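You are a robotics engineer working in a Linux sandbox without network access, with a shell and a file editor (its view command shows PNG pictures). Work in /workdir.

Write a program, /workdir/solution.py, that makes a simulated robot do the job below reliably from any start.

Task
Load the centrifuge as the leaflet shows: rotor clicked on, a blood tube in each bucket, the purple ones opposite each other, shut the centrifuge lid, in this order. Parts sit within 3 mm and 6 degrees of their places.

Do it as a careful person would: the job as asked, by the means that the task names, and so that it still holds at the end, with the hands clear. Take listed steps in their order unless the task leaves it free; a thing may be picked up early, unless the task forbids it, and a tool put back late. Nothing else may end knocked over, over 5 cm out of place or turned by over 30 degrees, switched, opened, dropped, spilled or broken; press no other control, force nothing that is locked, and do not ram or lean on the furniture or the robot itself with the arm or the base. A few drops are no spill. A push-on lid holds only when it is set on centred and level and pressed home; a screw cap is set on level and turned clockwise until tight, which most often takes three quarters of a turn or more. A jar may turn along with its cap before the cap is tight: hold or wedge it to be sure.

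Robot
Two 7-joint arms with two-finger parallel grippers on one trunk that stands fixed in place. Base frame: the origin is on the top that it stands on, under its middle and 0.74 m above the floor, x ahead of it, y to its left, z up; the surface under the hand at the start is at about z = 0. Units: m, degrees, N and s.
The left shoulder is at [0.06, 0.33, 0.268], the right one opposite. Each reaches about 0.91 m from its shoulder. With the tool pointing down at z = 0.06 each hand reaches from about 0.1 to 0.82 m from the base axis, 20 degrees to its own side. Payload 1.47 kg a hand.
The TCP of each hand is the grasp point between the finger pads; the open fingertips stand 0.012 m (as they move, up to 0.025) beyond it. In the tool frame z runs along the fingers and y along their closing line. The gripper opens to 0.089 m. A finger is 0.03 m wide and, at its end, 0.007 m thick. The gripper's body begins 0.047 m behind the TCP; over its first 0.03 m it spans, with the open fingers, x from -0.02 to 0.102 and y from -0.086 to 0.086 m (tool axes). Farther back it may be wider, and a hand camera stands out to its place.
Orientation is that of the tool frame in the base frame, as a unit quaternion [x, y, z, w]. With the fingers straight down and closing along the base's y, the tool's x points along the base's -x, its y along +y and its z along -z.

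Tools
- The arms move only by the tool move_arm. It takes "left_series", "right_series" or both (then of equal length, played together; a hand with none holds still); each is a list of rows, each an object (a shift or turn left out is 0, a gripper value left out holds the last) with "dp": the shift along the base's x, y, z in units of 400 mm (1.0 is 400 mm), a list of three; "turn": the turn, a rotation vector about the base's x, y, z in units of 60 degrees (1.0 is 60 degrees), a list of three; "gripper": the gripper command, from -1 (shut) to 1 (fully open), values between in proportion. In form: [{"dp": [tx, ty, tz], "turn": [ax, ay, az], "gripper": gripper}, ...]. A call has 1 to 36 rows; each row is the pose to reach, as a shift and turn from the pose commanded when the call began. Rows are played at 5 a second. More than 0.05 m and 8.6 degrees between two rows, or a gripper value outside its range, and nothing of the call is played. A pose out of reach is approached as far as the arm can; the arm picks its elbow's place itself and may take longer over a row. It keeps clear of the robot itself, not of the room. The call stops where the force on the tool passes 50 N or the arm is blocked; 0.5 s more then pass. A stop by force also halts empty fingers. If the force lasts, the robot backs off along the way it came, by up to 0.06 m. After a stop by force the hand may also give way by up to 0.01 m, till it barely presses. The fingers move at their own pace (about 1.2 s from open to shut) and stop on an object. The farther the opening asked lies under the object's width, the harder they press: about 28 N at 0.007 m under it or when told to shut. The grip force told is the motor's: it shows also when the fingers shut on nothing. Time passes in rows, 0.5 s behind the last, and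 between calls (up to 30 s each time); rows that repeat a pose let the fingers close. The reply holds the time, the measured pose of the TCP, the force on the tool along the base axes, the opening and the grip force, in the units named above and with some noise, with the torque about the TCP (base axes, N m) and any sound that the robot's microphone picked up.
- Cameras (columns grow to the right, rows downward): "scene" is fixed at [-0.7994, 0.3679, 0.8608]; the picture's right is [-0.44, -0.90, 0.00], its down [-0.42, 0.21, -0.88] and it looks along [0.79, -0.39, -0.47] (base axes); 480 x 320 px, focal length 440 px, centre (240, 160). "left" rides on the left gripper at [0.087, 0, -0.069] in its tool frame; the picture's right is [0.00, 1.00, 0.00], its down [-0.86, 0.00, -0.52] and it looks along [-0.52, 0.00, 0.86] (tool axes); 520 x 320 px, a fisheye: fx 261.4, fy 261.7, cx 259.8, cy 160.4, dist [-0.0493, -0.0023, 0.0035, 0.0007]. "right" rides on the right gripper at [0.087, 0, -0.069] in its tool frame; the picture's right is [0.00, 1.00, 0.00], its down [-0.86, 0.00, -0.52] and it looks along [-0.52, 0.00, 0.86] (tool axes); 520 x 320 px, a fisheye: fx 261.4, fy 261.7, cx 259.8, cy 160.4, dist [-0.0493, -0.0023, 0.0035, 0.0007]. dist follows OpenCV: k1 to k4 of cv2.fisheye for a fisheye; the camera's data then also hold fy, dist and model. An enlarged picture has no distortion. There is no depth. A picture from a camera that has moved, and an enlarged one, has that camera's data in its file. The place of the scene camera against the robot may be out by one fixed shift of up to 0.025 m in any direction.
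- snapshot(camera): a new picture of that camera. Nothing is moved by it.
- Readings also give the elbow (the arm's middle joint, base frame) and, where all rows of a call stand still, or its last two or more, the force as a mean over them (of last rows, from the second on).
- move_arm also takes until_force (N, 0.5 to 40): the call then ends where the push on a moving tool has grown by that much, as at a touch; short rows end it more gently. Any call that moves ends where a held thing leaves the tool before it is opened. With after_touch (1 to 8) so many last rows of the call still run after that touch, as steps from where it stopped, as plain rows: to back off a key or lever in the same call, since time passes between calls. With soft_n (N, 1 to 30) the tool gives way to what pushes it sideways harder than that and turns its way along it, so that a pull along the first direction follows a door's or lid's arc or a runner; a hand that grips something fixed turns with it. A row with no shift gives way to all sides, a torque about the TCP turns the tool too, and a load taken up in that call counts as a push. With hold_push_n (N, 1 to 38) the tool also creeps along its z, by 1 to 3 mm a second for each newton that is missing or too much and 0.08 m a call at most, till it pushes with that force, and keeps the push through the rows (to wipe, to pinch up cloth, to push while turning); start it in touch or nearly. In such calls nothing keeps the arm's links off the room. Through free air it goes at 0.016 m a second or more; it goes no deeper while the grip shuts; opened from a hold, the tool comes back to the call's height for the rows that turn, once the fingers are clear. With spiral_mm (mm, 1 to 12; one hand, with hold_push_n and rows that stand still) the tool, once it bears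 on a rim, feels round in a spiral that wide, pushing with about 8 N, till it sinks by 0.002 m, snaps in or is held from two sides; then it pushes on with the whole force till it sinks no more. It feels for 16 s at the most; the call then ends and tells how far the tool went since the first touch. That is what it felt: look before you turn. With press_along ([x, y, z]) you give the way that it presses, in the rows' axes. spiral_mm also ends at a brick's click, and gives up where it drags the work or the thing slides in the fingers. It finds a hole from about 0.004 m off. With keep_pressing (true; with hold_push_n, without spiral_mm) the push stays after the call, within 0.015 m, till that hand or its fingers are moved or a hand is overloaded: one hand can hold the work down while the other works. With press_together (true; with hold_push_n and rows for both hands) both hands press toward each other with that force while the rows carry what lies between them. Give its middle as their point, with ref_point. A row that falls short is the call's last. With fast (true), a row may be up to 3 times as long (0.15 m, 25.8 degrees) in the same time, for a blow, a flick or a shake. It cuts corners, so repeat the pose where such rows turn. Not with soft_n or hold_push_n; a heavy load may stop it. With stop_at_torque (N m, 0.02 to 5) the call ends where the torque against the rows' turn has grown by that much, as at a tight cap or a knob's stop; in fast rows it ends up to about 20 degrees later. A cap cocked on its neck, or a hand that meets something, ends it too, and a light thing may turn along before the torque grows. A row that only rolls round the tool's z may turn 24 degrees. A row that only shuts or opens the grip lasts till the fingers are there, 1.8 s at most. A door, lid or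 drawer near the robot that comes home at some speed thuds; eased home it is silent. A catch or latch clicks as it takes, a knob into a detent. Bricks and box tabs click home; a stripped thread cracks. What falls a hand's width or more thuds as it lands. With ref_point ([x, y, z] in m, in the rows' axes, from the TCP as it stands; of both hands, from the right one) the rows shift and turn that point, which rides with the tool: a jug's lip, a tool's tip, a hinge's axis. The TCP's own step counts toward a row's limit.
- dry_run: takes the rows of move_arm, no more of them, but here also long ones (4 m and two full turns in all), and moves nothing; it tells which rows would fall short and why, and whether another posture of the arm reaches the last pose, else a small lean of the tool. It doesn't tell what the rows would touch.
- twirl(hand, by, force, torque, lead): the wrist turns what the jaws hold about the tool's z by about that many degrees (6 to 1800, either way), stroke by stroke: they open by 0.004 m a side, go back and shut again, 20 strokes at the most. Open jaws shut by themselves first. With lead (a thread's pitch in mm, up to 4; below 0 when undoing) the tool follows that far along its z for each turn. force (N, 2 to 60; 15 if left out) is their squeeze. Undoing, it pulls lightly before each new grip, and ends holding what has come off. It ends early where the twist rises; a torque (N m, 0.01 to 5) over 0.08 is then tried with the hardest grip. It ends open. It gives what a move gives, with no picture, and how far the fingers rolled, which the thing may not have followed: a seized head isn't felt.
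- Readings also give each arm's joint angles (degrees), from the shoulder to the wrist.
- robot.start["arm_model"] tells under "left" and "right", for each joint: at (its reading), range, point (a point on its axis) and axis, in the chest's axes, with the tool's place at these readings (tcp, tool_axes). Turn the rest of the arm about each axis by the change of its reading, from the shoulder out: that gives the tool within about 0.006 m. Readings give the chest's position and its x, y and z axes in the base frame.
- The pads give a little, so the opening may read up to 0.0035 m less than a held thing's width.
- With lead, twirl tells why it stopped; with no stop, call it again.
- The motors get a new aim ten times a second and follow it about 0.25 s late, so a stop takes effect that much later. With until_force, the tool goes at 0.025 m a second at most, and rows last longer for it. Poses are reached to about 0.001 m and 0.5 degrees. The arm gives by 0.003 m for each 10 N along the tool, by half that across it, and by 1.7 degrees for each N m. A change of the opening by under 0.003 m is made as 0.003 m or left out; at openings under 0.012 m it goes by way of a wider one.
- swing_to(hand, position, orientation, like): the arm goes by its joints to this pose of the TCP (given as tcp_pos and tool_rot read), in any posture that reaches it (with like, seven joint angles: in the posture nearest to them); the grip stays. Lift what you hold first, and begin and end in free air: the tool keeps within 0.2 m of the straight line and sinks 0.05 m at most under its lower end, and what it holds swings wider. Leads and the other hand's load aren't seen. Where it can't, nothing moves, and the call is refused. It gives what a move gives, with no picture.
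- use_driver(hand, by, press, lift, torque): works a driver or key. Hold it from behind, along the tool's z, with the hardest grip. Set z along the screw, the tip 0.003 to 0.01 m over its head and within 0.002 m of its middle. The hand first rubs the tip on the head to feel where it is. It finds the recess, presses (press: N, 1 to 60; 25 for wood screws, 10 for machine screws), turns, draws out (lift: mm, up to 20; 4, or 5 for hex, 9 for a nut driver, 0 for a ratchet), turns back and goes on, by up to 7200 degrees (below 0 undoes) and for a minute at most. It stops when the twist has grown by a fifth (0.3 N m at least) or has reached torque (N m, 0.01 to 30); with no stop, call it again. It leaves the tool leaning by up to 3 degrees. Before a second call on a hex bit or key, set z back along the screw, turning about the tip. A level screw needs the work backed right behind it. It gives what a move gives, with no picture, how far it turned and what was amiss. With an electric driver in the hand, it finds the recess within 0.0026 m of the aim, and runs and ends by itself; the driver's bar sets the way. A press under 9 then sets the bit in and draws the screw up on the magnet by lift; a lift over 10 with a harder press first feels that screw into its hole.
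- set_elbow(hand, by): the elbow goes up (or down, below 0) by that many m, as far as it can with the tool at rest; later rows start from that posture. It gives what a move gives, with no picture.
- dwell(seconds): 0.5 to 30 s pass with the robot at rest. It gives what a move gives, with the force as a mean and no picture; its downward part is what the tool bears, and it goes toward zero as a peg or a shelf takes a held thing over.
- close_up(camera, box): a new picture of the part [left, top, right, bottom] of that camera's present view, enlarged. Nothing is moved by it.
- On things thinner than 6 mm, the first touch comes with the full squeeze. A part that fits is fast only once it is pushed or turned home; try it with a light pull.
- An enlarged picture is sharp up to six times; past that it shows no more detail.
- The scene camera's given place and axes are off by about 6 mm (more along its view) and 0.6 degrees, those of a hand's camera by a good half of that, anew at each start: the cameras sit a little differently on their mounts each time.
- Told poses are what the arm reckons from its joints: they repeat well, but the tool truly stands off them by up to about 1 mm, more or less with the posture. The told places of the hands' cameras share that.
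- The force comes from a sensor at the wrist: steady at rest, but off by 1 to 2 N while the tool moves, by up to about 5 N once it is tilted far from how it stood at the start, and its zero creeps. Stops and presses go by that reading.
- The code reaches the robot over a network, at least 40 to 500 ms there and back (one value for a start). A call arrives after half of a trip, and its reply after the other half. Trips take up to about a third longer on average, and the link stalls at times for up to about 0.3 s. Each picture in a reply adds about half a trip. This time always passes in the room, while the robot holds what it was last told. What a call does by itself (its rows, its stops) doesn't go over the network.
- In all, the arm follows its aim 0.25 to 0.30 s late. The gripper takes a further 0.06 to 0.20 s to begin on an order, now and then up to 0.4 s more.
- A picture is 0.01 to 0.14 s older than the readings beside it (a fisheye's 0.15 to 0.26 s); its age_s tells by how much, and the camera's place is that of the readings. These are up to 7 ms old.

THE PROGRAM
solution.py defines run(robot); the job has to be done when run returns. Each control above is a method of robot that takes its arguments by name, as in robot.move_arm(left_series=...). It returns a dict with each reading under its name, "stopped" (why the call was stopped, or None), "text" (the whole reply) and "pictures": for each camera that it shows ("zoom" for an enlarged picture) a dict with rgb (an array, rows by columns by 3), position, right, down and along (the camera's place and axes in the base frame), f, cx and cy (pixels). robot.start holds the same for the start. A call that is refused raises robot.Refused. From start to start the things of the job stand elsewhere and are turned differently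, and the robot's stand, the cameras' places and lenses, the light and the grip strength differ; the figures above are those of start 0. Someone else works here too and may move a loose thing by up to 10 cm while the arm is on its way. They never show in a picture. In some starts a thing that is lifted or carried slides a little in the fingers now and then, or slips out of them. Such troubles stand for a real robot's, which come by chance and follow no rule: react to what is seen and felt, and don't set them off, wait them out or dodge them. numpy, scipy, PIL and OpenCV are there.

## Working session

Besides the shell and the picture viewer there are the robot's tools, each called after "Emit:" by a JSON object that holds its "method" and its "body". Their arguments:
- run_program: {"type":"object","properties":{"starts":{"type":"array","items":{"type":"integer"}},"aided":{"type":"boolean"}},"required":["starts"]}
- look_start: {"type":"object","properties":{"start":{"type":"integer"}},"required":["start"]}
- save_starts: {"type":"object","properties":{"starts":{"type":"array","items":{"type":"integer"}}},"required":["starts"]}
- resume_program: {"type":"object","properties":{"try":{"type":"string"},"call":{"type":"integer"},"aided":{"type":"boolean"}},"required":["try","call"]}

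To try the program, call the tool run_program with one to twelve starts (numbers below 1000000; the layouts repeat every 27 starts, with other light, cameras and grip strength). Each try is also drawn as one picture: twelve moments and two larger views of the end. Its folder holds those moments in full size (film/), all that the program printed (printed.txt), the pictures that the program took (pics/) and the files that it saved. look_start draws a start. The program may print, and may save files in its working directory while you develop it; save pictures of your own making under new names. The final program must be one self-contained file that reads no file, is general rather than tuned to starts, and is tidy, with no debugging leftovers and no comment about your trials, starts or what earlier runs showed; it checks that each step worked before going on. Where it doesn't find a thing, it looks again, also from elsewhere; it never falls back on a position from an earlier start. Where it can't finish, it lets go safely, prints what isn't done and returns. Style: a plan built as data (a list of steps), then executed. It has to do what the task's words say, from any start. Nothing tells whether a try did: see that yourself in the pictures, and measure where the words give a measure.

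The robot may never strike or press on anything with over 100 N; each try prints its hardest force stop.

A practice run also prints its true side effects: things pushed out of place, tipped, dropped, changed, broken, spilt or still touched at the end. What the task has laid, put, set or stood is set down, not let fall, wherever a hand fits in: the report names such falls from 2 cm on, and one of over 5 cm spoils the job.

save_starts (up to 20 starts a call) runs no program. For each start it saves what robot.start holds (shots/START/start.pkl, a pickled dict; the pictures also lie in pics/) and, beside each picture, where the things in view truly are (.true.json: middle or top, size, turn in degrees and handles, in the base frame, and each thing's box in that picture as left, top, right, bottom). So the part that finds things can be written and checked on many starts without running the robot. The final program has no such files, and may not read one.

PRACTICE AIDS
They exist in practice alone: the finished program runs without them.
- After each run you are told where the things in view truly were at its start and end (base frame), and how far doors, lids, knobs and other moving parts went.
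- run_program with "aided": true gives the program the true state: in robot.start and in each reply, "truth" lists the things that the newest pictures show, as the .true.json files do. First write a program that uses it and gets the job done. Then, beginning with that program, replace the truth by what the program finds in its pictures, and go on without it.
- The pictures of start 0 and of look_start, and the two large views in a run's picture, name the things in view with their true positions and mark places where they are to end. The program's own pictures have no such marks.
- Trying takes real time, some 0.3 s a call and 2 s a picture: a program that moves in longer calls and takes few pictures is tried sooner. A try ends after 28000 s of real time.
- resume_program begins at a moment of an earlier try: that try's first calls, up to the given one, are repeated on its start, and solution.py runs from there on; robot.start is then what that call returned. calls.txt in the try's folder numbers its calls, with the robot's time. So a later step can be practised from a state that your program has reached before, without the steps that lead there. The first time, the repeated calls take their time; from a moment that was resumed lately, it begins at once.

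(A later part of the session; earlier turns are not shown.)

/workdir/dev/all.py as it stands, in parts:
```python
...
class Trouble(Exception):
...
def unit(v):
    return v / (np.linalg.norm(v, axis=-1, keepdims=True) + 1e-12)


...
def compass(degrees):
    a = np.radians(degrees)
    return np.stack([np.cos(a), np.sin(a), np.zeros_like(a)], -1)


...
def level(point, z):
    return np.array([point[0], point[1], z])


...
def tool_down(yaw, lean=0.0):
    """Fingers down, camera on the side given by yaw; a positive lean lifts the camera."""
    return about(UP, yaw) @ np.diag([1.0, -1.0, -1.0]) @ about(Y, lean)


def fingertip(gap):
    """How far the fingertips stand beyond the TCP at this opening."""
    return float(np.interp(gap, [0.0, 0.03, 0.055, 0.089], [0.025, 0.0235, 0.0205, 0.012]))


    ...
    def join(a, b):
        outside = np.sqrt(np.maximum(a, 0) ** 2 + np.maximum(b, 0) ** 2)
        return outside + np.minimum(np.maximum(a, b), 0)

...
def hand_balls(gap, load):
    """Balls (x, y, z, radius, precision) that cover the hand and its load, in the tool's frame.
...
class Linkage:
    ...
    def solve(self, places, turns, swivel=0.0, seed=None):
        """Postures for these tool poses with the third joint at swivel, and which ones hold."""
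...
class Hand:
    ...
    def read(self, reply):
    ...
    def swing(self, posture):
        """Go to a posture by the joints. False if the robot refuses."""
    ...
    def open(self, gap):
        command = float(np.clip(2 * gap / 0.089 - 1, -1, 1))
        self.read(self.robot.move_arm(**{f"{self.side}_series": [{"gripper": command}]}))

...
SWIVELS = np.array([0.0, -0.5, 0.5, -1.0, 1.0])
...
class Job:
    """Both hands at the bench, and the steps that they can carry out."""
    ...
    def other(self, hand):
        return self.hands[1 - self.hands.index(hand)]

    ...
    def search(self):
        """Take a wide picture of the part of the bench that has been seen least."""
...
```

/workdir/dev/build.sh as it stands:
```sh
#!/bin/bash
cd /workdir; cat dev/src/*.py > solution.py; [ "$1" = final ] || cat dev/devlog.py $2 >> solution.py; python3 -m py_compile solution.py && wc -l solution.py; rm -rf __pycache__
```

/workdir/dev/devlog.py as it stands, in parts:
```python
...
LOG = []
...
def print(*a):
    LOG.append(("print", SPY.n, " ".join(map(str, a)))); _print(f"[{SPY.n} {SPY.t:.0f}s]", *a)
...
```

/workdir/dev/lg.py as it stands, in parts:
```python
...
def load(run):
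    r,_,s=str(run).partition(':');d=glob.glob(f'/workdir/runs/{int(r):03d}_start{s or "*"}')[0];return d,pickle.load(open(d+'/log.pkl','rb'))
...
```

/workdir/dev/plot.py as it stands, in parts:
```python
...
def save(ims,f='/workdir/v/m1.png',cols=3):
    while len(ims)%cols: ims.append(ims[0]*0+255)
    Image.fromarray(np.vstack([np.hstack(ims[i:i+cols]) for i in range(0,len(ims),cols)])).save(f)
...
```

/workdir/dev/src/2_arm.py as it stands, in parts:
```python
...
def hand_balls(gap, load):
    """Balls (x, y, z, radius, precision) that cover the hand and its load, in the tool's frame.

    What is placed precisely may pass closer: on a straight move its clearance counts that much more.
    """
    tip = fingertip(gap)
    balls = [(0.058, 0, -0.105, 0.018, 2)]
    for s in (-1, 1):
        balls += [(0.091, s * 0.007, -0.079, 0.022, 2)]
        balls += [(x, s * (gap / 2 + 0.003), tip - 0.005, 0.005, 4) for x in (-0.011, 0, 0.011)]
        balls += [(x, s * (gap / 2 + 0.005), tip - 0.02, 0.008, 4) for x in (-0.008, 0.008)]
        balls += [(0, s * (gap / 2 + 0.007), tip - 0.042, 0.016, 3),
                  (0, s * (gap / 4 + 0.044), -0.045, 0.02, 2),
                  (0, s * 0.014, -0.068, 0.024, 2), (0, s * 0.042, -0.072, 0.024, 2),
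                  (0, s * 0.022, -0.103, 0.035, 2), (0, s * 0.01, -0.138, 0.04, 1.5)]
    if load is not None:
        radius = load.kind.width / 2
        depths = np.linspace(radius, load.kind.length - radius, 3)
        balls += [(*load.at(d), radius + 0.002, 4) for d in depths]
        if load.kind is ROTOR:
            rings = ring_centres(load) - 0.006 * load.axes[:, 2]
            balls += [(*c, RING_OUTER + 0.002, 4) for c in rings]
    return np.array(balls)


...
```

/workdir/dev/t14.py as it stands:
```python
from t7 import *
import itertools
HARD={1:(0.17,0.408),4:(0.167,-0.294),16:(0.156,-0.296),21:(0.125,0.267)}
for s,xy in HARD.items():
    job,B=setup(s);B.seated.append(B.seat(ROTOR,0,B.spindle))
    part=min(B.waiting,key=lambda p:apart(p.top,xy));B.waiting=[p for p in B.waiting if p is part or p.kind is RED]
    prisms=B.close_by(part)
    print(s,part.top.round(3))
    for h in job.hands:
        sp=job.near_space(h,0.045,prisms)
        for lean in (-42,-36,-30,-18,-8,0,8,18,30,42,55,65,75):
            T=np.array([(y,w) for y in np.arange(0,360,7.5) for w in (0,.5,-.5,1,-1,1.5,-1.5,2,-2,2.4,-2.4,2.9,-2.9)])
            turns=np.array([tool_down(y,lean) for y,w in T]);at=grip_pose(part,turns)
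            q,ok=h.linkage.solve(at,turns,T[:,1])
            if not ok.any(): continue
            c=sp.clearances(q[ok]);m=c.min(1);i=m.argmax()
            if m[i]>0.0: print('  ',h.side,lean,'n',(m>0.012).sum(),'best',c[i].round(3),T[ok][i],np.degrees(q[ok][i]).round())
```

View /workdir/v/m1.png

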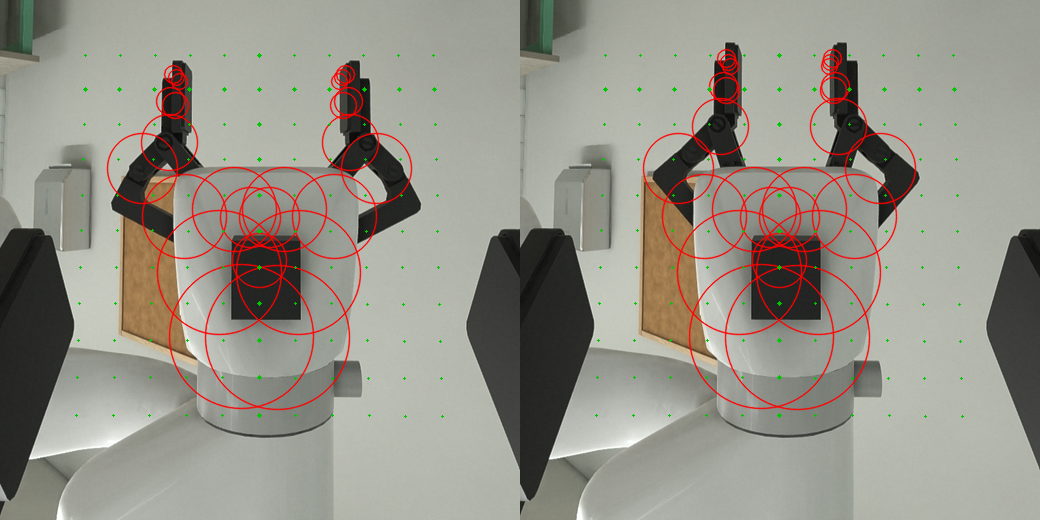

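View /workdir/v/m2.png

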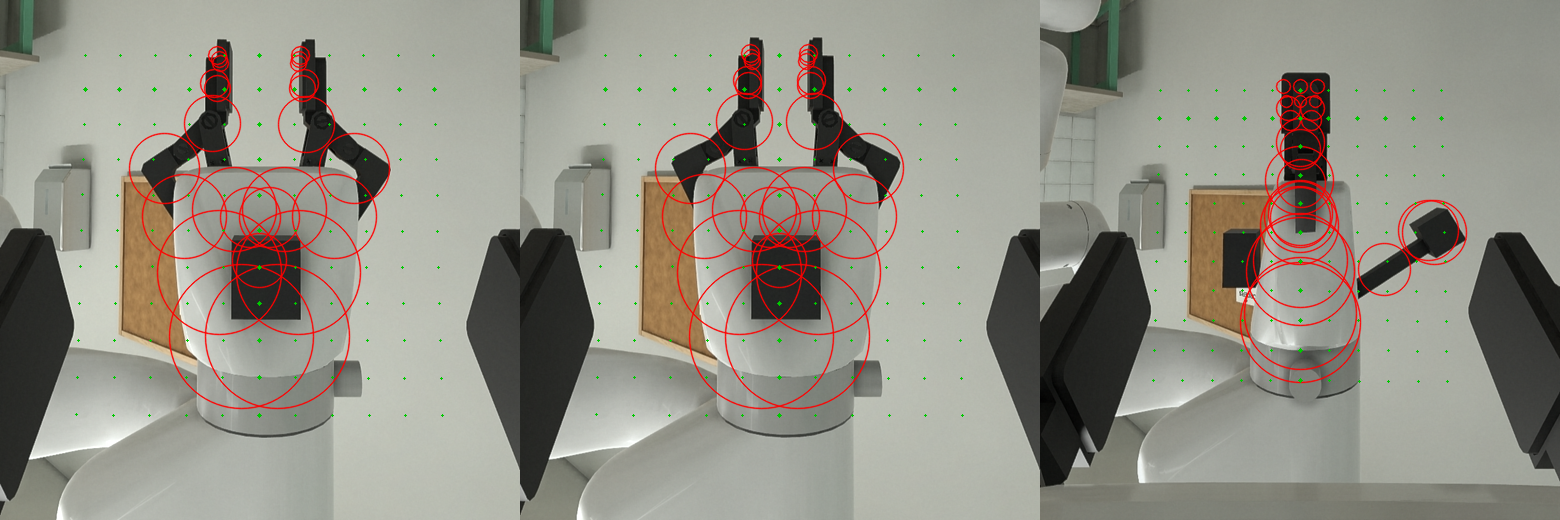

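```bash
cd /workdir/dev; python3 - <<'E'
p='src/2_arm.py';s=open(p).read()
a=s.index('    tip = fingertip(gap)\n    balls = [(0.058');b=s.index('    if load is not None:\n        radius')
s=s[:a]+'''    tip = fingertip(gap)
    joint, knuckle = np.array([gap / 2 + 0.008, tip - 0.043]), np.array([0.047, -0.031]) + gap * np.array([0.36, -0.37])
    balls = [(0.058, 0, -0.105, 0.018, 2), (-0.037, 0, -0.1, 0.027, 2)]
    for s in (-1, 1):
        balls += [(0.091, s * 0.007, -0.079, 0.022, 2)]
        balls += [(x, s * (gap / 2 + 0.003), tip - 0.005, 0.005, 4) for x in (-0.011, 0, 0.011)]
        balls += [(x, s * (gap / 2 + 0.005), tip - 0.02, 0.008, 4) for x in (-0.008, 0.008)]
        balls += [(0, s * y, z, r, 3) for (y, z), r in zip(np.linspace(joint, knuckle, 3), (0.013, 0.011, 0.01))]
        balls += [(0, s * 0.012, -0.066, 0.024, 2), (0, s * 0.034, -0.064, 0.024, 2),
                  (0, s * 0.022, -0.103, 0.033, 2), (0, s * 0.01, -0.138, 0.04, 1.5),
                  (0, s * 0.046, -0.16, 0.014, 1.5)]
'''+s[b:]
open(p,'w').write(s)
s=open('t14.py').read().replace('0.045,prisms','0.04,prisms').replace('360,7.5','360,5').replace('(-42,-36,-30,-18,-8,0,8,18,30,42,55,65,75)','(-48,-42,-36,-30,-18,-8,0,8,18,30,42,50,58,66,74)').replace('m[i]>0.0:','m[i]>0.006:')
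open('t14.py','w').write(s)
E
cat lib.py; OMP_NUM_THREADS=1 python3 t14.py
```

```text
import glob
exec(compile(''.join(open(f).read() for f in sorted(glob.glob('/workdir/dev/src/*.py'))),'/workdir/dev/all.py','exec'))
open('/workdir/dev/all.py','w').write(''.join(open(f).read() for f in sorted(glob.glob('/workdir/dev/src/*.py'))))
1 [0.17  0.408 0.064]
   left -48 n 34 best [0.034 0.059] [110.   -2.9] [  89.   10. -166.  165.   27.   71.   12.]
   left -42 n 28 best [0.04  0.054] [105.    2.9] [120.  17. 166. 168.  19.  66.  19.]
   left -36 n 28 best [0.032 0.032] [105.    2.9] [122.  26. 166. 172.  16.  64.  25.]
   left -30 n 1 best [0.013 0.012] [110.   -2.9] [ 100.   37. -166.  177.   29.   67.   21.]
4 [ 0.167 -0.294  0.064]
   left -48 n 0 best [0.043 0.006] [105.   -0.5] [ 105.   38.  -29.  127.  -13.  -30. -152.]
   left 50 n 0 best [0.022 0.007] [285.   0.] [ 85.  36.   0. 128.  13. -34.  -5.]
   left 58 n 5 best [0.015 0.015] [280.    1.5] [  25.   99.   86.  120.   25.  -70. -104.]
   left 66 n 1 best [0.025 0.015] [285.    0.5] [  53.   34.   29.  122. -167.   41.  157.]
   right -48 n 0 best [0.007 0.023] [105.    2.4] [-69.  22. 138. 171. -36.  77.  -3.]
   right 50 n 0 best [0.008 0.026] [285.   -2.9] [-119.   14. -166.  171.  -22.   70.  165.]
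   right 58 n 2 best [0.02  0.015] [280.    1.5] [ -22.   43.   86.  160.  -48.   99. -160.]
   right 66 n 4 best [0.022 0.023] [280.  -1.] [137.  17. -57. 159. -11.  73. 162.]
   right 74 n 0 best [0.009 0.029] [280.  -1.] [146.  39. -57. 154.   5.  76. 147.]
16 [ 0.156 -0.296  0.064]
   left -48 n 19 best [0.042 0.017] [90.  0.] [ 83.  31.   0. 108. 145.   9.  30.]
   left -42 n 19 best [0.053 0.017] [85.   0.5] [ 51.  36.  29. 125.  -2. -16. 156.]
   left -36 n 27 best [0.046 0.018] [75.   2.4] [-62. -39. 138. 111.  93.  33.  84.]
   left -30 n 54 best [0.039 0.021] [340.   0.] [72. 64.  0. 46. 23. 90. 48.]
   left -18 n 0 best [0.036 0.009] [345.   -2.9] [-113.  -51. -166.   69.    5.   70.   59.]
   left 42 n 0 best [0.035 0.01 ] [170.   0.] [  67.   68.    0.   42.   34.   95. -127.]
   left 50 n 21 best [0.04  0.016] [270.   -2.4] [-136.  -44. -138.  127.   16.  -33.  -43.]
   left 58 n 10 best [0.026 0.016] [270.    2.4] [ -58.  -39.  138.  119.  151.   35. -136.]
   left 66 n 2 best [0.041 0.014] [270.   -0.5] [ 107.   34.  -29.  122.  161.   43. -155.]
   right -48 n 109 best [0.019 0.021] [340.   0.] [ -6.  -7.   0. 162.  11.  72.   6.]
   right -42 n 88 best [0.018 0.029] [340.   -2.9] [ 163.   16. -166.  166.   14.   71.    5.]
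   right -36 n 76 best [0.018 0.03 ] [340.    0.5] [-28. -27.  29. 170.  22.  71.  -0.]
   right -30 n 55 best [0.018 0.033] [340.   -1.5] [  61. -107.  -86.  168.  -59.  116.   81.]
   right 30 n 0 best [0.007 0.088] [130.   -1.5] [  33. -100.  -86.  175.  -56.  105.  -95.]
   right 42 n 52 best [0.015 0.018] [170.    2.4] [-139.   18.  138.  165.   -3.   70. -164.]
   right 50 n 33 best [0.018 0.029] [155.  -1.] [  46.  -10.  -57.  162.    5.   72. -166.]
   right 58 n 8 best [0.015 0.086] [130.    1.5] [-122.   22.   86.  162.   -1.   71. -154.]
   right 66 n 24 best [0.017 0.018] [145.   -2.4] [ 116.  -17. -138.  153.    6.   78. -166.]
   right 74 n 33 best [0.017 0.035] [140.  -2.] [  74.  -68. -115.  147.  -28.   92. -124.]
21 [0.125 0.267 0.064]
   left -48 n 0 best [0.006 0.008] [270.   -0.5] [102. -11. -29. 165. -16.  74.  -2.]
   left 50 n 0 best [0.006 0.008] [90.  1.] [ 21. -13.  57. 164.  -2.  72. 164.]
   left 66 n 0 best [0.008 0.012] [90.  1.] [  15.   25.   57.  151.  -26.   88. -166.]
   left 74 n 0 best [0.008 0.014] [90.  1.] [  13.   44.   57.  144.  -32.   99. -154.]
   right -48 n 0 best [0.013 0.008] [265.  -2.] [-145.  -58. -115.  128.   42.  -49.  107.]
   right -42 n 0 best [0.017 0.008] [270.   -0.5] [116.  30. -29. 117. 124.  12.  65.]
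   right -36 n 0 best [0.041 0.008] [270.   0.] [  75.   28.    0.  126.  -47.  -12. -146.]
   right -30 n 0 best [0.051 0.008] [270.   0.] [ 88.  26.   0. 123.  41.   1. 137.]
   right 50 n 0 best [0.011 0.008] [85. -2.] [-146.  -60. -115.  129.   38.  -52.  -71.]
   right 58 n 0 best [0.016 0.009] [85. -1.] [129.  61. -57. 132. -22. -60.  56.]
   right 66 n 0 best [0.024 0.011] [90.  -0.5] [104.  51. -29. 131. -14. -69.  24.]
   right 74 n 0 best [0.008 0.012] [90.  -0.5] [105.  59. -29. 128.  -7. -80.  25.]
```

```bash
cd /workdir/dev; cat > e5.py <<'E'

def _run(robot):
    job = Job(robot); L, R = job.hands
    def to(h, p, r, sw=SWIVELS):
        q, ok = h.linkage.solve(np.tile(p, (len(sw), 1)), np.tile(r, (len(sw), 1, 1)), np.array(sw, float))
        for i in np.flatnonzero(ok):
            if h.swing(q[i]): return True
        print("no", h.side, ok)
    def probe(h, p, yaw, lean, d, sw=SWIVELS):
        p = np.array(p); d = unit(np.array(d, float))
        if not to(h, level(p, 0.22), tool_down(yaw, lean), sw): return
        rows = [{"dp": ((p + 0.003 * i * d - h.aim[0]) / 0.4).tolist()} for i in range(30)]
        r = robot.dry_run(**{h.side + "_series": rows})
        LOG.append(("probe", SPY.n, h.side, p, d, tool_down(yaw, lean), h.posture, job.other(h).posture, r["text"]))
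    for h in job.hands: h.open(0.04)
    L.swing(np.radians([131, -37, 49, 70, 1, 108, -11]))
    to(R, np.array([0.2, 0.0, 0.4]), tool_down(0))
    probe(R, (0.165, 0.267, 0.07), 270, -30, (-1, 0, 0))
    probe(R, (0.165, 0.267, 0.07), 270, -42, (-1, 0, 0))
    probe(R, (0.19, 0.22, 0.07), 315, 0, (-1, 1, 0))
    probe(R, (0.19, 0.22, 0.07), 225, 0, (-1, 1, 0))
    to(R, np.array([0.2, 0.0, 0.4]), tool_down(0))
    probe(R, (0.21, -0.285, 0.06), 280, 66, (-1, -0.2, 0), [-1.0, 1.0])
    probe(R, (0.21, -0.296, 0.07), 340, -36, (-1, 0, 0), [0.5, 0.0])
    to(R, np.array([0.3, -0.3, 0.4]), tool_down(0))
    R.swing(np.radians([104, -37, 24, 58, 4, 127, 143]))
    to(L, np.array([0.2, 0.0, 0.4]), tool_down(0))
    probe(L, (0.21, -0.285, 0.06), 285, 62, (-1, -0.2, 0), [0.5, 0.0])
    probe(L, (0.21, -0.285, 0.07), 105, -45, (-1, -0.2, 0), [-0.5, 0.0])
    probe(L, (0.21, -0.285, 0.07), 20, 0, (-1, -0.3, 0))
    probe(L, (0.2, -0.296, 0.07), 340, -30, (-1, 0, 0))
E
./build.sh dev dev/e5.py
```

```text
1642 solution.py
```

Emit:
{"method": "run_program", "body": {"starts": [13], "aided": true}}

```text
start 13: the program ran to its end; ended at 62 s after 26 calls; force stops 0; side effects: none; picture: runs/016_start13/film.png
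truly, at the start (base frame, m): bucket middle [0.133, 0.145, 0.032], turned 154.0 degrees; bucket middle [0.093, -0.2, 0.032], turned 70.0 degrees; bucket middle [0.048, -0.115, 0.032], turned 97.0 degrees; bucket middle [0.077, 0.077, 0.032], turned 58.0 degrees; bucket middle [0.294, -0.391, 0.032], turned 75.0 degrees; bucket middle [0.385, 0.081, 0.032], turned 52.0 degrees; blood tube middle [0.238, 0.064, 0.048], turned -103.0 degrees; blood tube middle [0.169, 0.063, 0.048], turned -78.0 degrees; blood tube middle [0.242, -0.006, 0.048], turned -53.0 degrees; blood tube middle [0.275, 0.03, 0.048], turned -28.0 degrees; blood tube middle [0.206, 0.029, 0.048], turned -3.0 degrees; blood tube middle [0.202, 0.098, 0.048], turned 22.0 degrees; rotor middle [0.509, -0.38, 0.028], turned -113.0 degrees; centrifuge lid middle [0.493, -0.073, 0.246], turned to 100.0 degrees (shut 0.0, open 100.0)
truly, at the end (base frame, m): bucket middle [0.133, 0.145, 0.032], turned 154.0 degrees; bucket middle [0.093, -0.2, 0.032], turned 70.0 degrees; bucket middle [0.048, -0.115, 0.032], turned 97.0 degrees; bucket middle [0.077, 0.077, 0.032], turned 58.0 degrees; bucket middle [0.294, -0.391, 0.032], turned 75.0 degrees; bucket middle [0.385, 0.081, 0.032], turned 52.0 degrees; blood tube middle [0.238, 0.064, 0.048], turned -103.0 degrees; blood tube middle [0.169, 0.063, 0.048], turned -78.0 degrees; blood tube middle [0.242, -0.006, 0.048], turned -53.0 degrees; blood tube middle [0.275, 0.03, 0.048], turned -28.0 degrees; blood tube middle [0.206, 0.029, 0.048], turned -3.0 degrees; blood tube middle [0.202, 0.098, 0.048], turned 22.0 degrees; rotor middle [0.509, -0.38, 0.028], turned -113.0 degrees; centrifuge lid middle [0.493, -0.073, 0.246], turned to 100.0 degrees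 (shut 0.0, open 100.0); centrifuge middle [0.378, -0.187, 0.067], turned -45.0 degrees; bucket rack middle [0.148, -0.071, 0.02], turned -45.0 degrees
truly, parts that move: centrifuge lid turns from 0 (shut) to 100 (open) degrees: 100 at the start, 100 to 100 on the way, 100 at the end
[26 61s] no left [False False False False False]
[26 61s] real 98s cpu 1s
```

```bash
cd /workdir/dev; cat > t16.py <<'E'
from t7 import *
import lg
d,L=lg.load(16)
for e in L:
    if e[0]=='refused': print('REF',e[3],e[4][:200])
    if e[0]=='probe': print(e[2],e[3],np.degrees(e[6]).round(),e[8][:420].replace('\n',' | '),'\n')
E
python3 t16.py; grep -l "bucket rack" ../shots/*/pics/*scene*.true.json ../shots/*/*.true.json 2>/dev/null | head -30; ls ../shots/13 ../shots/13/*/
```

```text
right [0.165 0.267 0.07 ] [ 79.  10.   1. 118.  13.  23. 159.] right hand would fall short: row 4, 5, 6, 7, 8, 9, 10, 11, 12, 13, 14, 15, 16, 17, 18, 19, 20, 21, 22, 23, 24, 25, 26, 27, 28, 29, 30 (row 4: the arm would meet the robot's body; short by 0.004 m and 0.0 degrees; no clear posture reaches the last pose from here) 

right [0.165 0.267 0.07 ] [ 81.   9.   2. 125.  42.   7. 132.] right hand would fall short: row 4, 5, 6, 7, 8, 9, 10, 11, 12, 13, 14, 15, 16, 17, 18, 19, 20, 21, 22, 23, 24, 25, 26, 27, 28, 29, 30 (row 4: the arm would meet the robot's body; short by 0.005 m and 0.0 degrees; no clear posture reaches the last pose from here) 

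right [0.19 0.22 0.07] [ 76.  19.   0.  94.  -0.  67. 122.] right hand would fall short: row 18, 19, 20, 21, 22, 23, 24, 25, 26, 27, 28, 29, 30 (row 18: the arm would meet the robot's body; short by 0.004 m and 0.0 degrees; no clear posture reaches the last pose from here) 

right [0.19 0.22 0.07] [  74.   19.    4.   94.   -1.   67. -148.] right hand would fall short: row 13, 14, 15, 16, 17, 18, 19, 20, 21, 22, 23, 24, 25, 26, 27, 28, 29, 30 (row 13: the arm would meet the robot's body; short by 0.004 m and 0.0 degrees; no clear posture reaches the last pose from here) 

right [ 0.21  -0.285  0.06 ] [ 11. -40.  58. 156. -15.  95. 132.] right hand would fall short: row 15, 16, 17, 18, 19, 20, 21, 22, 23, 24, 25, 26, 27, 28, 29, 30 (row 15: the arm would meet the robot's body; short by 0.005 m and 0.0 degrees; no clear posture reaches the last pose from here) 

right [ 0.21  -0.296  0.07 ] [-39. -39.  30. 148.  19. 104.  -2.] right hand would fall short: row 14, 15, 16, 17, 18, 19, 20, 21, 22, 23, 24, 25, 26, 27, 28, 29, 30 (row 14: the arm would meet the robot's body; short by 0.005 m and 0.0 degrees; no clear posture reaches the last pose from here) 

left [ 0.21  -0.285  0.06 ] [ 55.  21.  28. 131.  18. -34. -21.] left hand would fall short: row 10, 11, 12, 13, 14, 15, 16, 17, 18, 19, 20, 21, 22, 23, 24, 25, 26, 27, 28, 29, 30 (row 10: the arm would meet the robot's body; short by 0.004 m and 0.0 degrees; no clear posture reaches the last pose from here) 

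left [ 0.21  -0.285  0.07 ] [110.  16. -30. 121.  48.   1. 143.] left hand would fall short: row 13, 14, 15, 16, 17, 18, 19, 20, 21, 22, 23, 24, 25, 26, 27, 28, 29, 30 (row 13: the arm would meet the robot's body; short by 0.005 m and 0.0 degrees; no clear posture reaches the last pose from here) 

left [ 0.21  -0.285  0.07 ] [76. 34.  0. 71. -0. 75. 96.] left hand would fall short: row 12, 13, 14, 15, 16, 17, 18, 19, 20, 21, 22, 23, 24, 25, 26, 27, 28, 29, 30 (row 12: the arm would meet the robot's body; short by 0.003 m and 0.0 degrees; no clear posture reaches the last pose from here) 

../shots/13:
pics
start.pkl

../shots/13/pics/:
000_left.json
000_left.png
000_left.true.json
000_right.json
000_right.png
000_right.true.json
000_scene.json
000_scene.png
000_scene.true.json
```

```bash
cd /workdir/dev; cat > e5.py <<'E'

def _run(robot):
    import re
    job = Job(robot); L, R = job.hands
    def to(h, p, r, sw=SWIVELS):
        q, ok = h.linkage.solve(np.tile(p, (len(sw), 1)), np.tile(r, (len(sw), 1, 1)), np.array(sw, float))
        for i in np.flatnonzero(ok):
            if h.swing(q[i]): return True
        print("no", h.side, ok)
    def probe(h, col, bearing, yaw, lean, z=0.07):
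        d = compass(np.float64(bearing)); T = tool_down(bearing + yaw, lean)
        tw = (Rotation.from_matrix(T @ h.aim[1].T).as_rotvec(degrees=True) / 60).tolist()
        r0 = 0.19
        for step, n in ((0.008, 16), (0.001, 14)):
            pts = [level(col, 0.2) + 0.2 * d] + [level(col, z) + (r0 - step * i) * d for i in range(n)]
            r = robot.dry_run(**{h.side + "_series": [{"dp": ((p - h.aim[0]) / 0.4).tolist(), "turn": tw} for p in pts]})
            m = re.search(r"\(row (\d+): ([^;]*); short by ([\d.]+)", r["text"])
            if not m: lim = None; break
            lim = r0 - step * (int(m[1]) - 2) + float(m[3]); break
        LOG.append(("probe", SPY.n, h.side, col, bearing, yaw, lean, z, lim, m and m[2], h.posture, job.other(h).posture, h.gap, m and m[1]))
    for h in job.hands: h.open(0.04)
    L.swing(np.radians([131, -37, 49, 70, 1, 108, -11]))
    to(R, np.array([0.2, 0.0, 0.4]), tool_down(0))
    col = L.linkage.shoulder
    to(R, np.array([0.2, 0.19, 0.3]), tool_down(316))
    for yaw in (0, -15, -30, -60, -90):
        for lean in (0, -6, -12, -20, -30, -45, 15):
            probe(R, col, 316.0, yaw, lean)
    for z in (0.04, 0.1, 0.14): probe(R, col, 316.0, 0, -35, z)
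    to(R, np.array([0.2, 0.19, 0.3]), tool_down(120))
    for yaw in (180, 150, 120):
        for lean in (0, 20, 35, 50, 65):
            probe(R, col, 316.0, yaw, lean)
    to(R, np.array([0.2, 0.0, 0.4]), tool_down(0))
    to(R, np.array([0.26, -0.27, 0.3]), tool_down(19), [0.0])
    for yaw in (0, -30, -60):
        for lean in (0, -10, -20, -30, -45):
            probe(R, R.linkage.shoulder, 19.0, yaw, lean)
    to(R, np.array([0.3, -0.3, 0.4]), tool_down(0))
    R.swing(np.radians([104, -37, 24, 58, 4, 127, 143]))
    to(L, np.array([0.2, 0.0, 0.4]), tool_down(0))
    to(L, np.array([0.24, -0.26, 0.28]), tool_down(19))
    for yaw in (0, -20, -40):
        for lean in (0, -6, -12, -20, -30):
            probe(L, R.linkage.shoulder, 19.0, yaw, lean)
E
./build.sh dev dev/e5.py
```

```text
1656 solution.py
```

Emit:
{"method": "run_program", "body": {"starts": [13], "aided": true}}

```text
start 13: the program ran to its end; ended at 68 s after 99 calls; force stops 1, the hardest at 50 N; side effects: none; picture: runs/017_start13/film.png
truly, at the start (base frame, m): bucket middle [0.133, 0.145, 0.032], turned 154.0 degrees; bucket middle [0.093, -0.2, 0.032], turned 70.0 degrees; bucket middle [0.048, -0.115, 0.032], turned 97.0 degrees; bucket middle [0.077, 0.077, 0.032], turned 58.0 degrees; bucket middle [0.294, -0.391, 0.032], turned 75.0 degrees; bucket middle [0.385, 0.081, 0.032], turned 52.0 degrees; blood tube middle [0.238, 0.064, 0.048], turned -103.0 degrees; blood tube middle [0.169, 0.063, 0.048], turned -78.0 degrees; blood tube middle [0.242, -0.006, 0.048], turned -53.0 degrees; blood tube middle [0.275, 0.03, 0.048], turned -28.0 degrees; blood tube middle [0.206, 0.029, 0.048], turned -3.0 degrees; blood tube middle [0.202, 0.098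, 0.048], turned 22.0 degrees; rotor middle [0.509, -0.38, 0.028], turned -113.0 degrees; centrifuge lid middle [0.493, -0.073, 0.246], turned to 100.0 degrees (shut 0.0, open 100.0)
truly, at the end (base frame, m): bucket middle [0.133, 0.145, 0.032], turned 154.0 degrees; bucket middle [0.093, -0.2, 0.032], turned 70.0 degrees; bucket middle [0.048, -0.115, 0.032], turned 97.0 degrees; bucket middle [0.077, 0.077, 0.032], turned 58.0 degrees; bucket middle [0.294, -0.391, 0.032], turned 75.0 degrees; bucket middle [0.385, 0.081, 0.032], turned 52.0 degrees; blood tube middle [0.238, 0.064, 0.048], turned -103.0 degrees; blood tube middle [0.169, 0.063, 0.048], turned -78.0 degrees; blood tube middle [0.242, -0.006, 0.048], turned -53.0 degrees; blood tube middle [0.275, 0.03, 0.048], turned -28.0 degrees; blood tube middle [0.206, 0.029, 0.048], turned -3.0 degrees; blood tube middle [0.202, 0.098, 0.048], turned 22.0 degrees; rotor middle [0.509, -0.38, 0.028], turned -113.0 degrees; centrifuge lid middle [0.493, -0.073, 0.246], turned to 100.0 degrees (shut 0.0, open 100.0)
truly, parts that move: centrifuge lid turns from 0 (shut) to 100 (open) degrees: 100 at the start, 100 to 100 on the way, 100 at the end
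[84 60s] no left [ True  True  True  True  True]
[99 60s] real 245s cpu 1s
```

View /workdir/shots/13/pics/000_left.png

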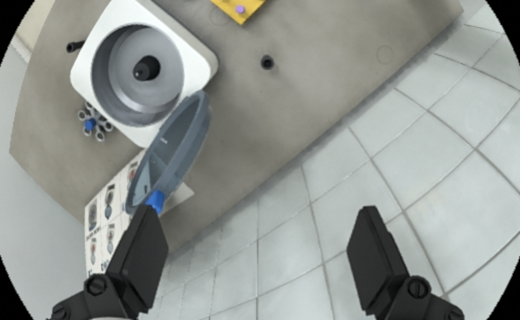

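```bash
cd /workdir/dev; python3 lg.py 17 -b | cut -c1-260 | head; cat > t16.py <<'E'
from t7 import *
import lg
d,L=lg.load(17)
for e in L:
    if e[0]=='probe':
        _,n,side,col,bearing,yaw,lean,z,lim,why_,q,qo,gap,row=e
        if lim is None: print(side,yaw,lean,None);continue
        T=tool_down(bearing+yaw,lean);P=level(col,z)+lim*compass(np.float64(bearing))
        b=hand_balls(gap,None);c=P+b[:,:3]@T.T;D=np.linalg.norm((c-col)[:,:2],axis=1)-b[:,3]
        fing=(b[:,4]==4);kn=b[:,4]==3;cam=b[:,0]>0.05;box=b[:,0]<-0.03;plug=b[:,2]<-0.15;body=~(fing|kn|cam|box|plug)
        w=P+np.outer([-0.17,-0.21],T[:,2]);W=(np.linalg.norm((w-col)[:,:2],axis=1)-0.042).min()
        print(side[0],'own' if (side=='right')==(col[1]<0) else 'oth',yaw,lean,z,f'lim {lim*1000:.0f} row {row}',' '.join(f'{k}{D[m].min()*1000:.0f}' for k,m in dict(fing=fing,kn=kn,body=body,cam=cam,box=box,plug=plug).items()),f'wrist{W*1000:.0f}','' if 'body' in why_ else why_)
E
python3 t16.py
```

```text
  ## right
  ## right
  ## right
  ## right
  ## right
  ## right
  ## right
  ## right
  ## right
  ## right
r oth 0 0 0.07 lim 123 row 11 fing109 kn113 body83 cam163 box59 plug117 wrist81 
r oth 0 -6 0.07 lim 114 row 12 fing99 kn107 body89 cam165 box61 plug125 wrist90 
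r oth 0 -12 0.07 lim 105 row 14 fing89 kn100 body94 cam166 box63 plug132 wrist98 
r oth 0 -20 0.07 lim 102 row 14 fing84 kn100 body101 cam174 box74 plug149 wrist118 
r oth 0 -30 0.07 lim 104 row 14 fing84 kn105 body114 cam189 box95 plug176 wrist147 
r oth 0 -45 0.07 lim 107 row 13 fing85 kn112 body130 cam204 box125 plug211 wrist185 
r oth 0 15 0.07 lim 167 row 6 fing154 kn151 body92 cam178 box78 plug120 wrist71 the arm would meet the other arm
r oth -15 0 0.07 lim 124 row 11 fing104 kn107 body82 cam163 box62 plug107 wrist82 
r oth -15 -6 0.07 lim 115 row 12 fing94 kn100 body87 cam164 box63 plug115 wrist90 
r oth -15 -12 0.07 lim 106 row 13 fing83 kn94 body91 cam165 box64 plug123 wrist98 
r oth -15 -20 0.07 lim 102 row 14 fing77 kn93 body97 cam173 box74 plug140 wrist117 
r oth -15 -30 0.07 lim 105 row 14 fing78 kn99 body110 cam188 box95 plug168 wrist146 
r oth -15 -45 0.07 lim 107 row 13 fing78 kn105 body125 cam202 box123 plug203 wrist183 
r oth -15 15 0.07 lim 164 row 6 fing144 kn138 body87 cam174 box79 plug103 wrist70 the arm would meet the other arm
r oth -30 0 0.07 lim 124 row 11 fing98 kn97 body79 cam159 box67 plug95 wrist82 
r oth -30 -6 0.07 lim 116 row 12 fing89 kn94 body84 cam161 box67 plug104 wrist90 
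r oth -30 -12 0.07 lim 108 row 13 fing80 kn88 body85 cam162 box68 plug113 wrist98 
r oth -30 -20 0.07 lim 108 row 13 fing78 kn91 body93 cam174 box81 plug134 wrist119 
r oth -30 -30 0.07 lim 111 row 13 fing79 kn97 body106 cam188 box100 plug162 wrist147 
r oth -30 -45 0.07 lim 114 row 12 fing81 kn104 body122 cam203 box127 plug198 wrist184 
r oth -30 15 0.07 lim 157 row 7 fing131 kn115 body81 cam165 box81 plug86 wrist71 the arm would meet the other arm
r oth -60 0 0.07 lim 117 row 12 fing83 kn61 body65 cam136 box77 plug67 wrist75 
r oth -60 -6 0.07 lim 113 row 13 fing79 kn61 body66 cam141 box75 plug76 wrist81 
r oth -60 -12 0.07 lim 113 row 13 fing79 kn65 body71 cam149 box79 plug90 wrist92 
r oth -60 -20 0.07 lim 114 row 12 fing80 kn72 body78 cam159 box87 plug110 wrist110 
r oth -60 -30 0.07 lim 116 row 12 fing82 kn80 body88 cam172 box99 plug134 wrist133 
r oth -60 -45 0.07 lim 117 row 12 fing82 kn89 body100 cam180 box118 plug166 wrist163 
r oth -60 15 0.07 lim 132 row 10 fing99 kn66 body67 cam131 box87 plug59 wrist73 the arm would meet the other arm
r oth -90 0 0.07 lim 322 row 2 fing289 kn250 body264 cam306 box297 plug262 wrist280 
r oth -90 -6 0.07 lim 323 row 2 fing290 kn252 body265 cam309 box297 plug264 wrist281 
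r oth -90 -12 0.07 lim 320 row 2 fing287 kn249 body262 cam308 box293 plug262 wrist280 
r oth -90 -20 0.07 lim 310 row 2 fing277 kn239 body253 cam301 box283 plug256 wrist273 
r oth -90 -30 0.07 lim 320 row 2 fing287 kn249 body264 cam313 box294 plug271 wrist289 
r oth -90 -45 0.07 lim 307 row 2 fing274 kn238 body253 cam301 box283 plug270 wrist288 
r oth -90 15 0.07 lim 220 row 2 fing187 kn149 body163 cam201 box201 plug165 wrist182 
r oth 0 -35 0.04 lim 102 row 14 fing81 kn104 body116 cam192 box102 plug185 wrist158 
r oth 0 -35 0.1 lim 105 row 14 fing84 kn107 body119 cam195 box105 plug188 wrist161 
r oth 0 -35 0.14 lim 93 row 15 fing73 kn96 body107 cam183 box93 plug176 wrist149 
r oth 180 0 0.07 lim 176 row 5 fing162 kn165 body136 cam63 box186 plug168 wrist134 
r oth 180 20 0.07 lim 136 row 10 fing117 kn133 body135 cam56 box178 plug182 wrist152 
r oth 180 35 0.07 lim 106 row 13 fing85 kn108 body120 cam55 box167 plug189 wrist162 the arm would meet the other arm
r oth 180 50 0.07 lim 108 row 13 fing86 kn114 body135 cam88 box181 plug221 wrist196 
r oth 180 65 0.07 lim 108 row 13 fing86 kn117 body144 cam119 box187 plug243 wrist220 
r oth 150 0 0.07 lim 158 row 7 fing132 kn128 body113 cam63 box164 plug127 wrist116 
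r oth 150 20 0.07 lim 131 row 10 fing101 kn113 body115 cam58 box167 plug155 wrist142 
r oth 150 35 0.07 lim 112 row 13 fing80 kn99 body112 cam62 box166 plug175 wrist160 
r oth 150 50 0.07 lim 114 row 12 fing80 kn105 body126 cam90 box180 plug208 wrist194 
r oth 150 65 0.07 lim 114 row 12 fing80 kn108 body134 cam119 box186 plug230 wrist217 
r oth 120 0 0.07 lim 120 row 12 fing86 kn63 body68 cam80 box115 plug69 wrist78 
r oth 120 20 0.07 lim 114 row 12 fing80 kn72 body78 cam70 box133 plug110 wrist110 
r oth 120 35 0.07 lim 116 row 12 fing82 kn83 body92 cam76 box150 plug145 wrist143 
r oth 120 50 0.07 lim 117 row 12 fing82 kn90 body103 cam90 box161 plug175 wrist172 
r oth 120 65 0.07 lim 117 row 12 fing82 kn93 body111 cam110 box166 plug197 wrist193 
r own 0 0 0.07 lim 159 row 7 fing145 kn148 body119 cam199 box95 plug152 wrist117 joint 2, 4 at its end (1 is at the shoulder)
r own 0 -10 0.07 lim 112 row 13 fing96 kn106 body96 cam169 box66 plug133 wrist100 joint 2, 4 at its end (1 is at the shoulder)
r own 0 -20 0.07 lim 105 row 13 fing87 kn103 body104 cam177 box77 plug152 wrist121 
r own 0 -30 0.07 lim 107 row 13 fing87 kn108 body117 cam192 box98 plug179 wrist150 
r own 0 -45 0.07 lim 110 row 13 fing88 kn115 body133 cam207 box128 plug214 wrist188 
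r own -30 0 0.07 lim 159 row 7 fing133 kn129 body114 cam193 box101 plug128 wrist117 joint 2, 4 at its end (1 is at the shoulder)
r own -30 -10 0.07 lim 116 row 12 fing88 kn95 body90 cam167 box73 plug115 wrist100 joint 2, 4 at its end (1 is at the shoulder)
r own -30 -20 0.07 lim 117 row 12 fing87 kn100 body102 cam182 box90 plug143 wrist128 
r own -30 -30 0.07 lim 119 row 12 fing87 kn105 body113 cam196 box108 plug170 wrist155 
r own -30 -45 0.07 lim 121 row 11 fing88 kn111 body128 cam209 box134 plug204 wrist191 
r own -60 0 0.07 lim 159 row 7 fing125 kn100 body107 cam177 box117 plug107 wrist117 joint 2, 4 at its end (1 is at the shoulder)
r own -60 -10 0.07 lim 132 row 10 fing98 kn81 body87 cam164 box97 plug102 wrist107 joint 2, 4 at its end (1 is at the shoulder)
r own -60 -20 0.07 lim 130 row 10 fing96 kn85 body93 cam174 box103 plug123 wrist125 
r own -60 -30 0.07 lim 120 row 12 fing86 kn83 body92 cam175 box103 plug138 wrist136 
r own -60 -45 0.07 lim 121 row 11 fing86 kn92 body103 cam183 box121 plug169 wrist167 
l oth 0 0 0.07 lim 713 row 1 fing697 kn701 body673 cam753 box649 plug700 wrist671 
l oth 0 -6 0.07 lim 712 row 1 fing695 kn702 body686 cam763 box659 plug716 wrist688 
l oth 0 -12 0.07 lim 712 row 1 fing693 kn704 body701 cam773 box670 plug733 wrist705 
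l oth 0 -20 0.07 lim 712 row 1 fing691 kn707 body711 cam784 box684 plug754 wrist728 
l oth 0 -30 0.07 lim 711 row 1 fing688 kn709 body720 cam796 box702 plug778 wrist754 
l oth -20 0 0.07 lim 803 row 1 fing779 kn774 body760 cam840 box741 plug774 wrist761 
l oth -20 -6 0.07 lim 803 row 1 fing778 kn779 body773 cam850 box751 plug790 wrist778 
l oth -20 -12 0.07 lim 803 row 1 fing777 kn783 body781 cam859 box762 plug806 wrist794 
l oth -20 -20 0.07 lim 803 row 1 fing775 kn788 body789 cam870 box775 plug827 wrist816 
l oth -20 -30 0.07 lim 803 row 1 fing773 kn791 body799 cam882 box793 plug851 wrist841 
l oth -40 0 0.07 lim 803 row 1 fing773 kn755 body756 cam830 box748 plug760 wrist761 
l oth -40 -6 0.07 lim 804 row 1 fing774 kn760 body764 cam840 box757 plug775 wrist776 
l oth -40 -12 0.07 lim 804 row 1 fing773 kn764 body769 cam848 box765 plug788 wrist789 
l oth -40 -20 0.07 lim 804 row 1 fing772 kn769 body776 cam857 box777 plug805 wrist807 
l oth -40 -30 0.07 lim 804 row 1 fing770 kn775 body784 cam867 box791 plug826 wrist829 
```

```bash
cd /workdir/dev; python3 lg.py 17 | grep -v '##\|dry' | cut -c1-250; python3 -c "
from PIL import Image
im=Image.open('../runs/017_start13/film.png');print(im.size);w,h=im.size;im.crop((0,int(h*0.55),w,h)).save('../v/m1.png')"
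```

```text
1 2s l move_ [385.9 65.8 507.9] F[0.0 0.0 -0.1] g40.0 1r  
2 4s r move_ [298.2 -253.3 551.6] F[0.0 -0.2 0.0] g40.4 1r  
3 7s l swing [-239.9 486.8 627.3] F[0.2 0.2 0.2] g40.0 q[129 -38 49 70 3 108 -12] dq2 
4 12s r swing [200.3 0.5 400.3] F[-0.2 0.0 0.1] g40.4 q[63 -21 3 110 1 92 66] dq4 
5 15s r swing [199.5 190.4 299.5] F[-0.1 -0.1 -0.2] g40.4 q[70 12 5 90 -1 78 120] dq5 
44 34s r swing [200.3 190.1 299.5] F[-0.1 0.1 -0.1] g40.4 q[70 12 6 91 -1 77 -44] dq6 
60 44s r swing [199.8 0.5 399.6] F[-0.3 0.0 -0.1] g40.4 q[63 -21 4 110 1 91 66] dq4 
61 46s r swing [259.8 -270.7 299.9] F[0.0 0.1 -0.1] g40.4 q[16 -56 0 147 0 88 -3] dq1 
77 54s r swing [300.3 -300.3 400.0] F[0.1 0.2 -0.1] g40.4 q[7 -43 -0 124 0 99 7] dq0 
78 57s r swing [-115.1 -290.6 689.7] F[0.2 0.1 0.0] g40.4 q[100 -38 23 58 7 127 140] dq4 
79 60s l swing [-130.9 94.6 509.0] F[0.5 0.5 0.3] g40.0 q[87 -44 18 108 21 96 15] dq52 STOP stopped (left hand): the force on the tool passed its limit at 50 N (the readings are from after the stop) (hand on the robot's body); the commanded p stops s
80 REFUSED swing_to [73 30 0 68 0 82 92] it found no way there; nothing moved
81 REFUSED swing_to [92 32 -29 68 15 83 84] it found no way there; nothing moved
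82 REFUSED swing_to [54 32 29 68 -15 83 100] it found no way there; nothing moved
83 REFUSED swing_to [107 41 -57 66 34 89 75] it found no way there; nothing moved
84 REFUSED swing_to [39 41 57 66 -34 89 109] it found no way there; nothing moved
(1280, 1000)
```

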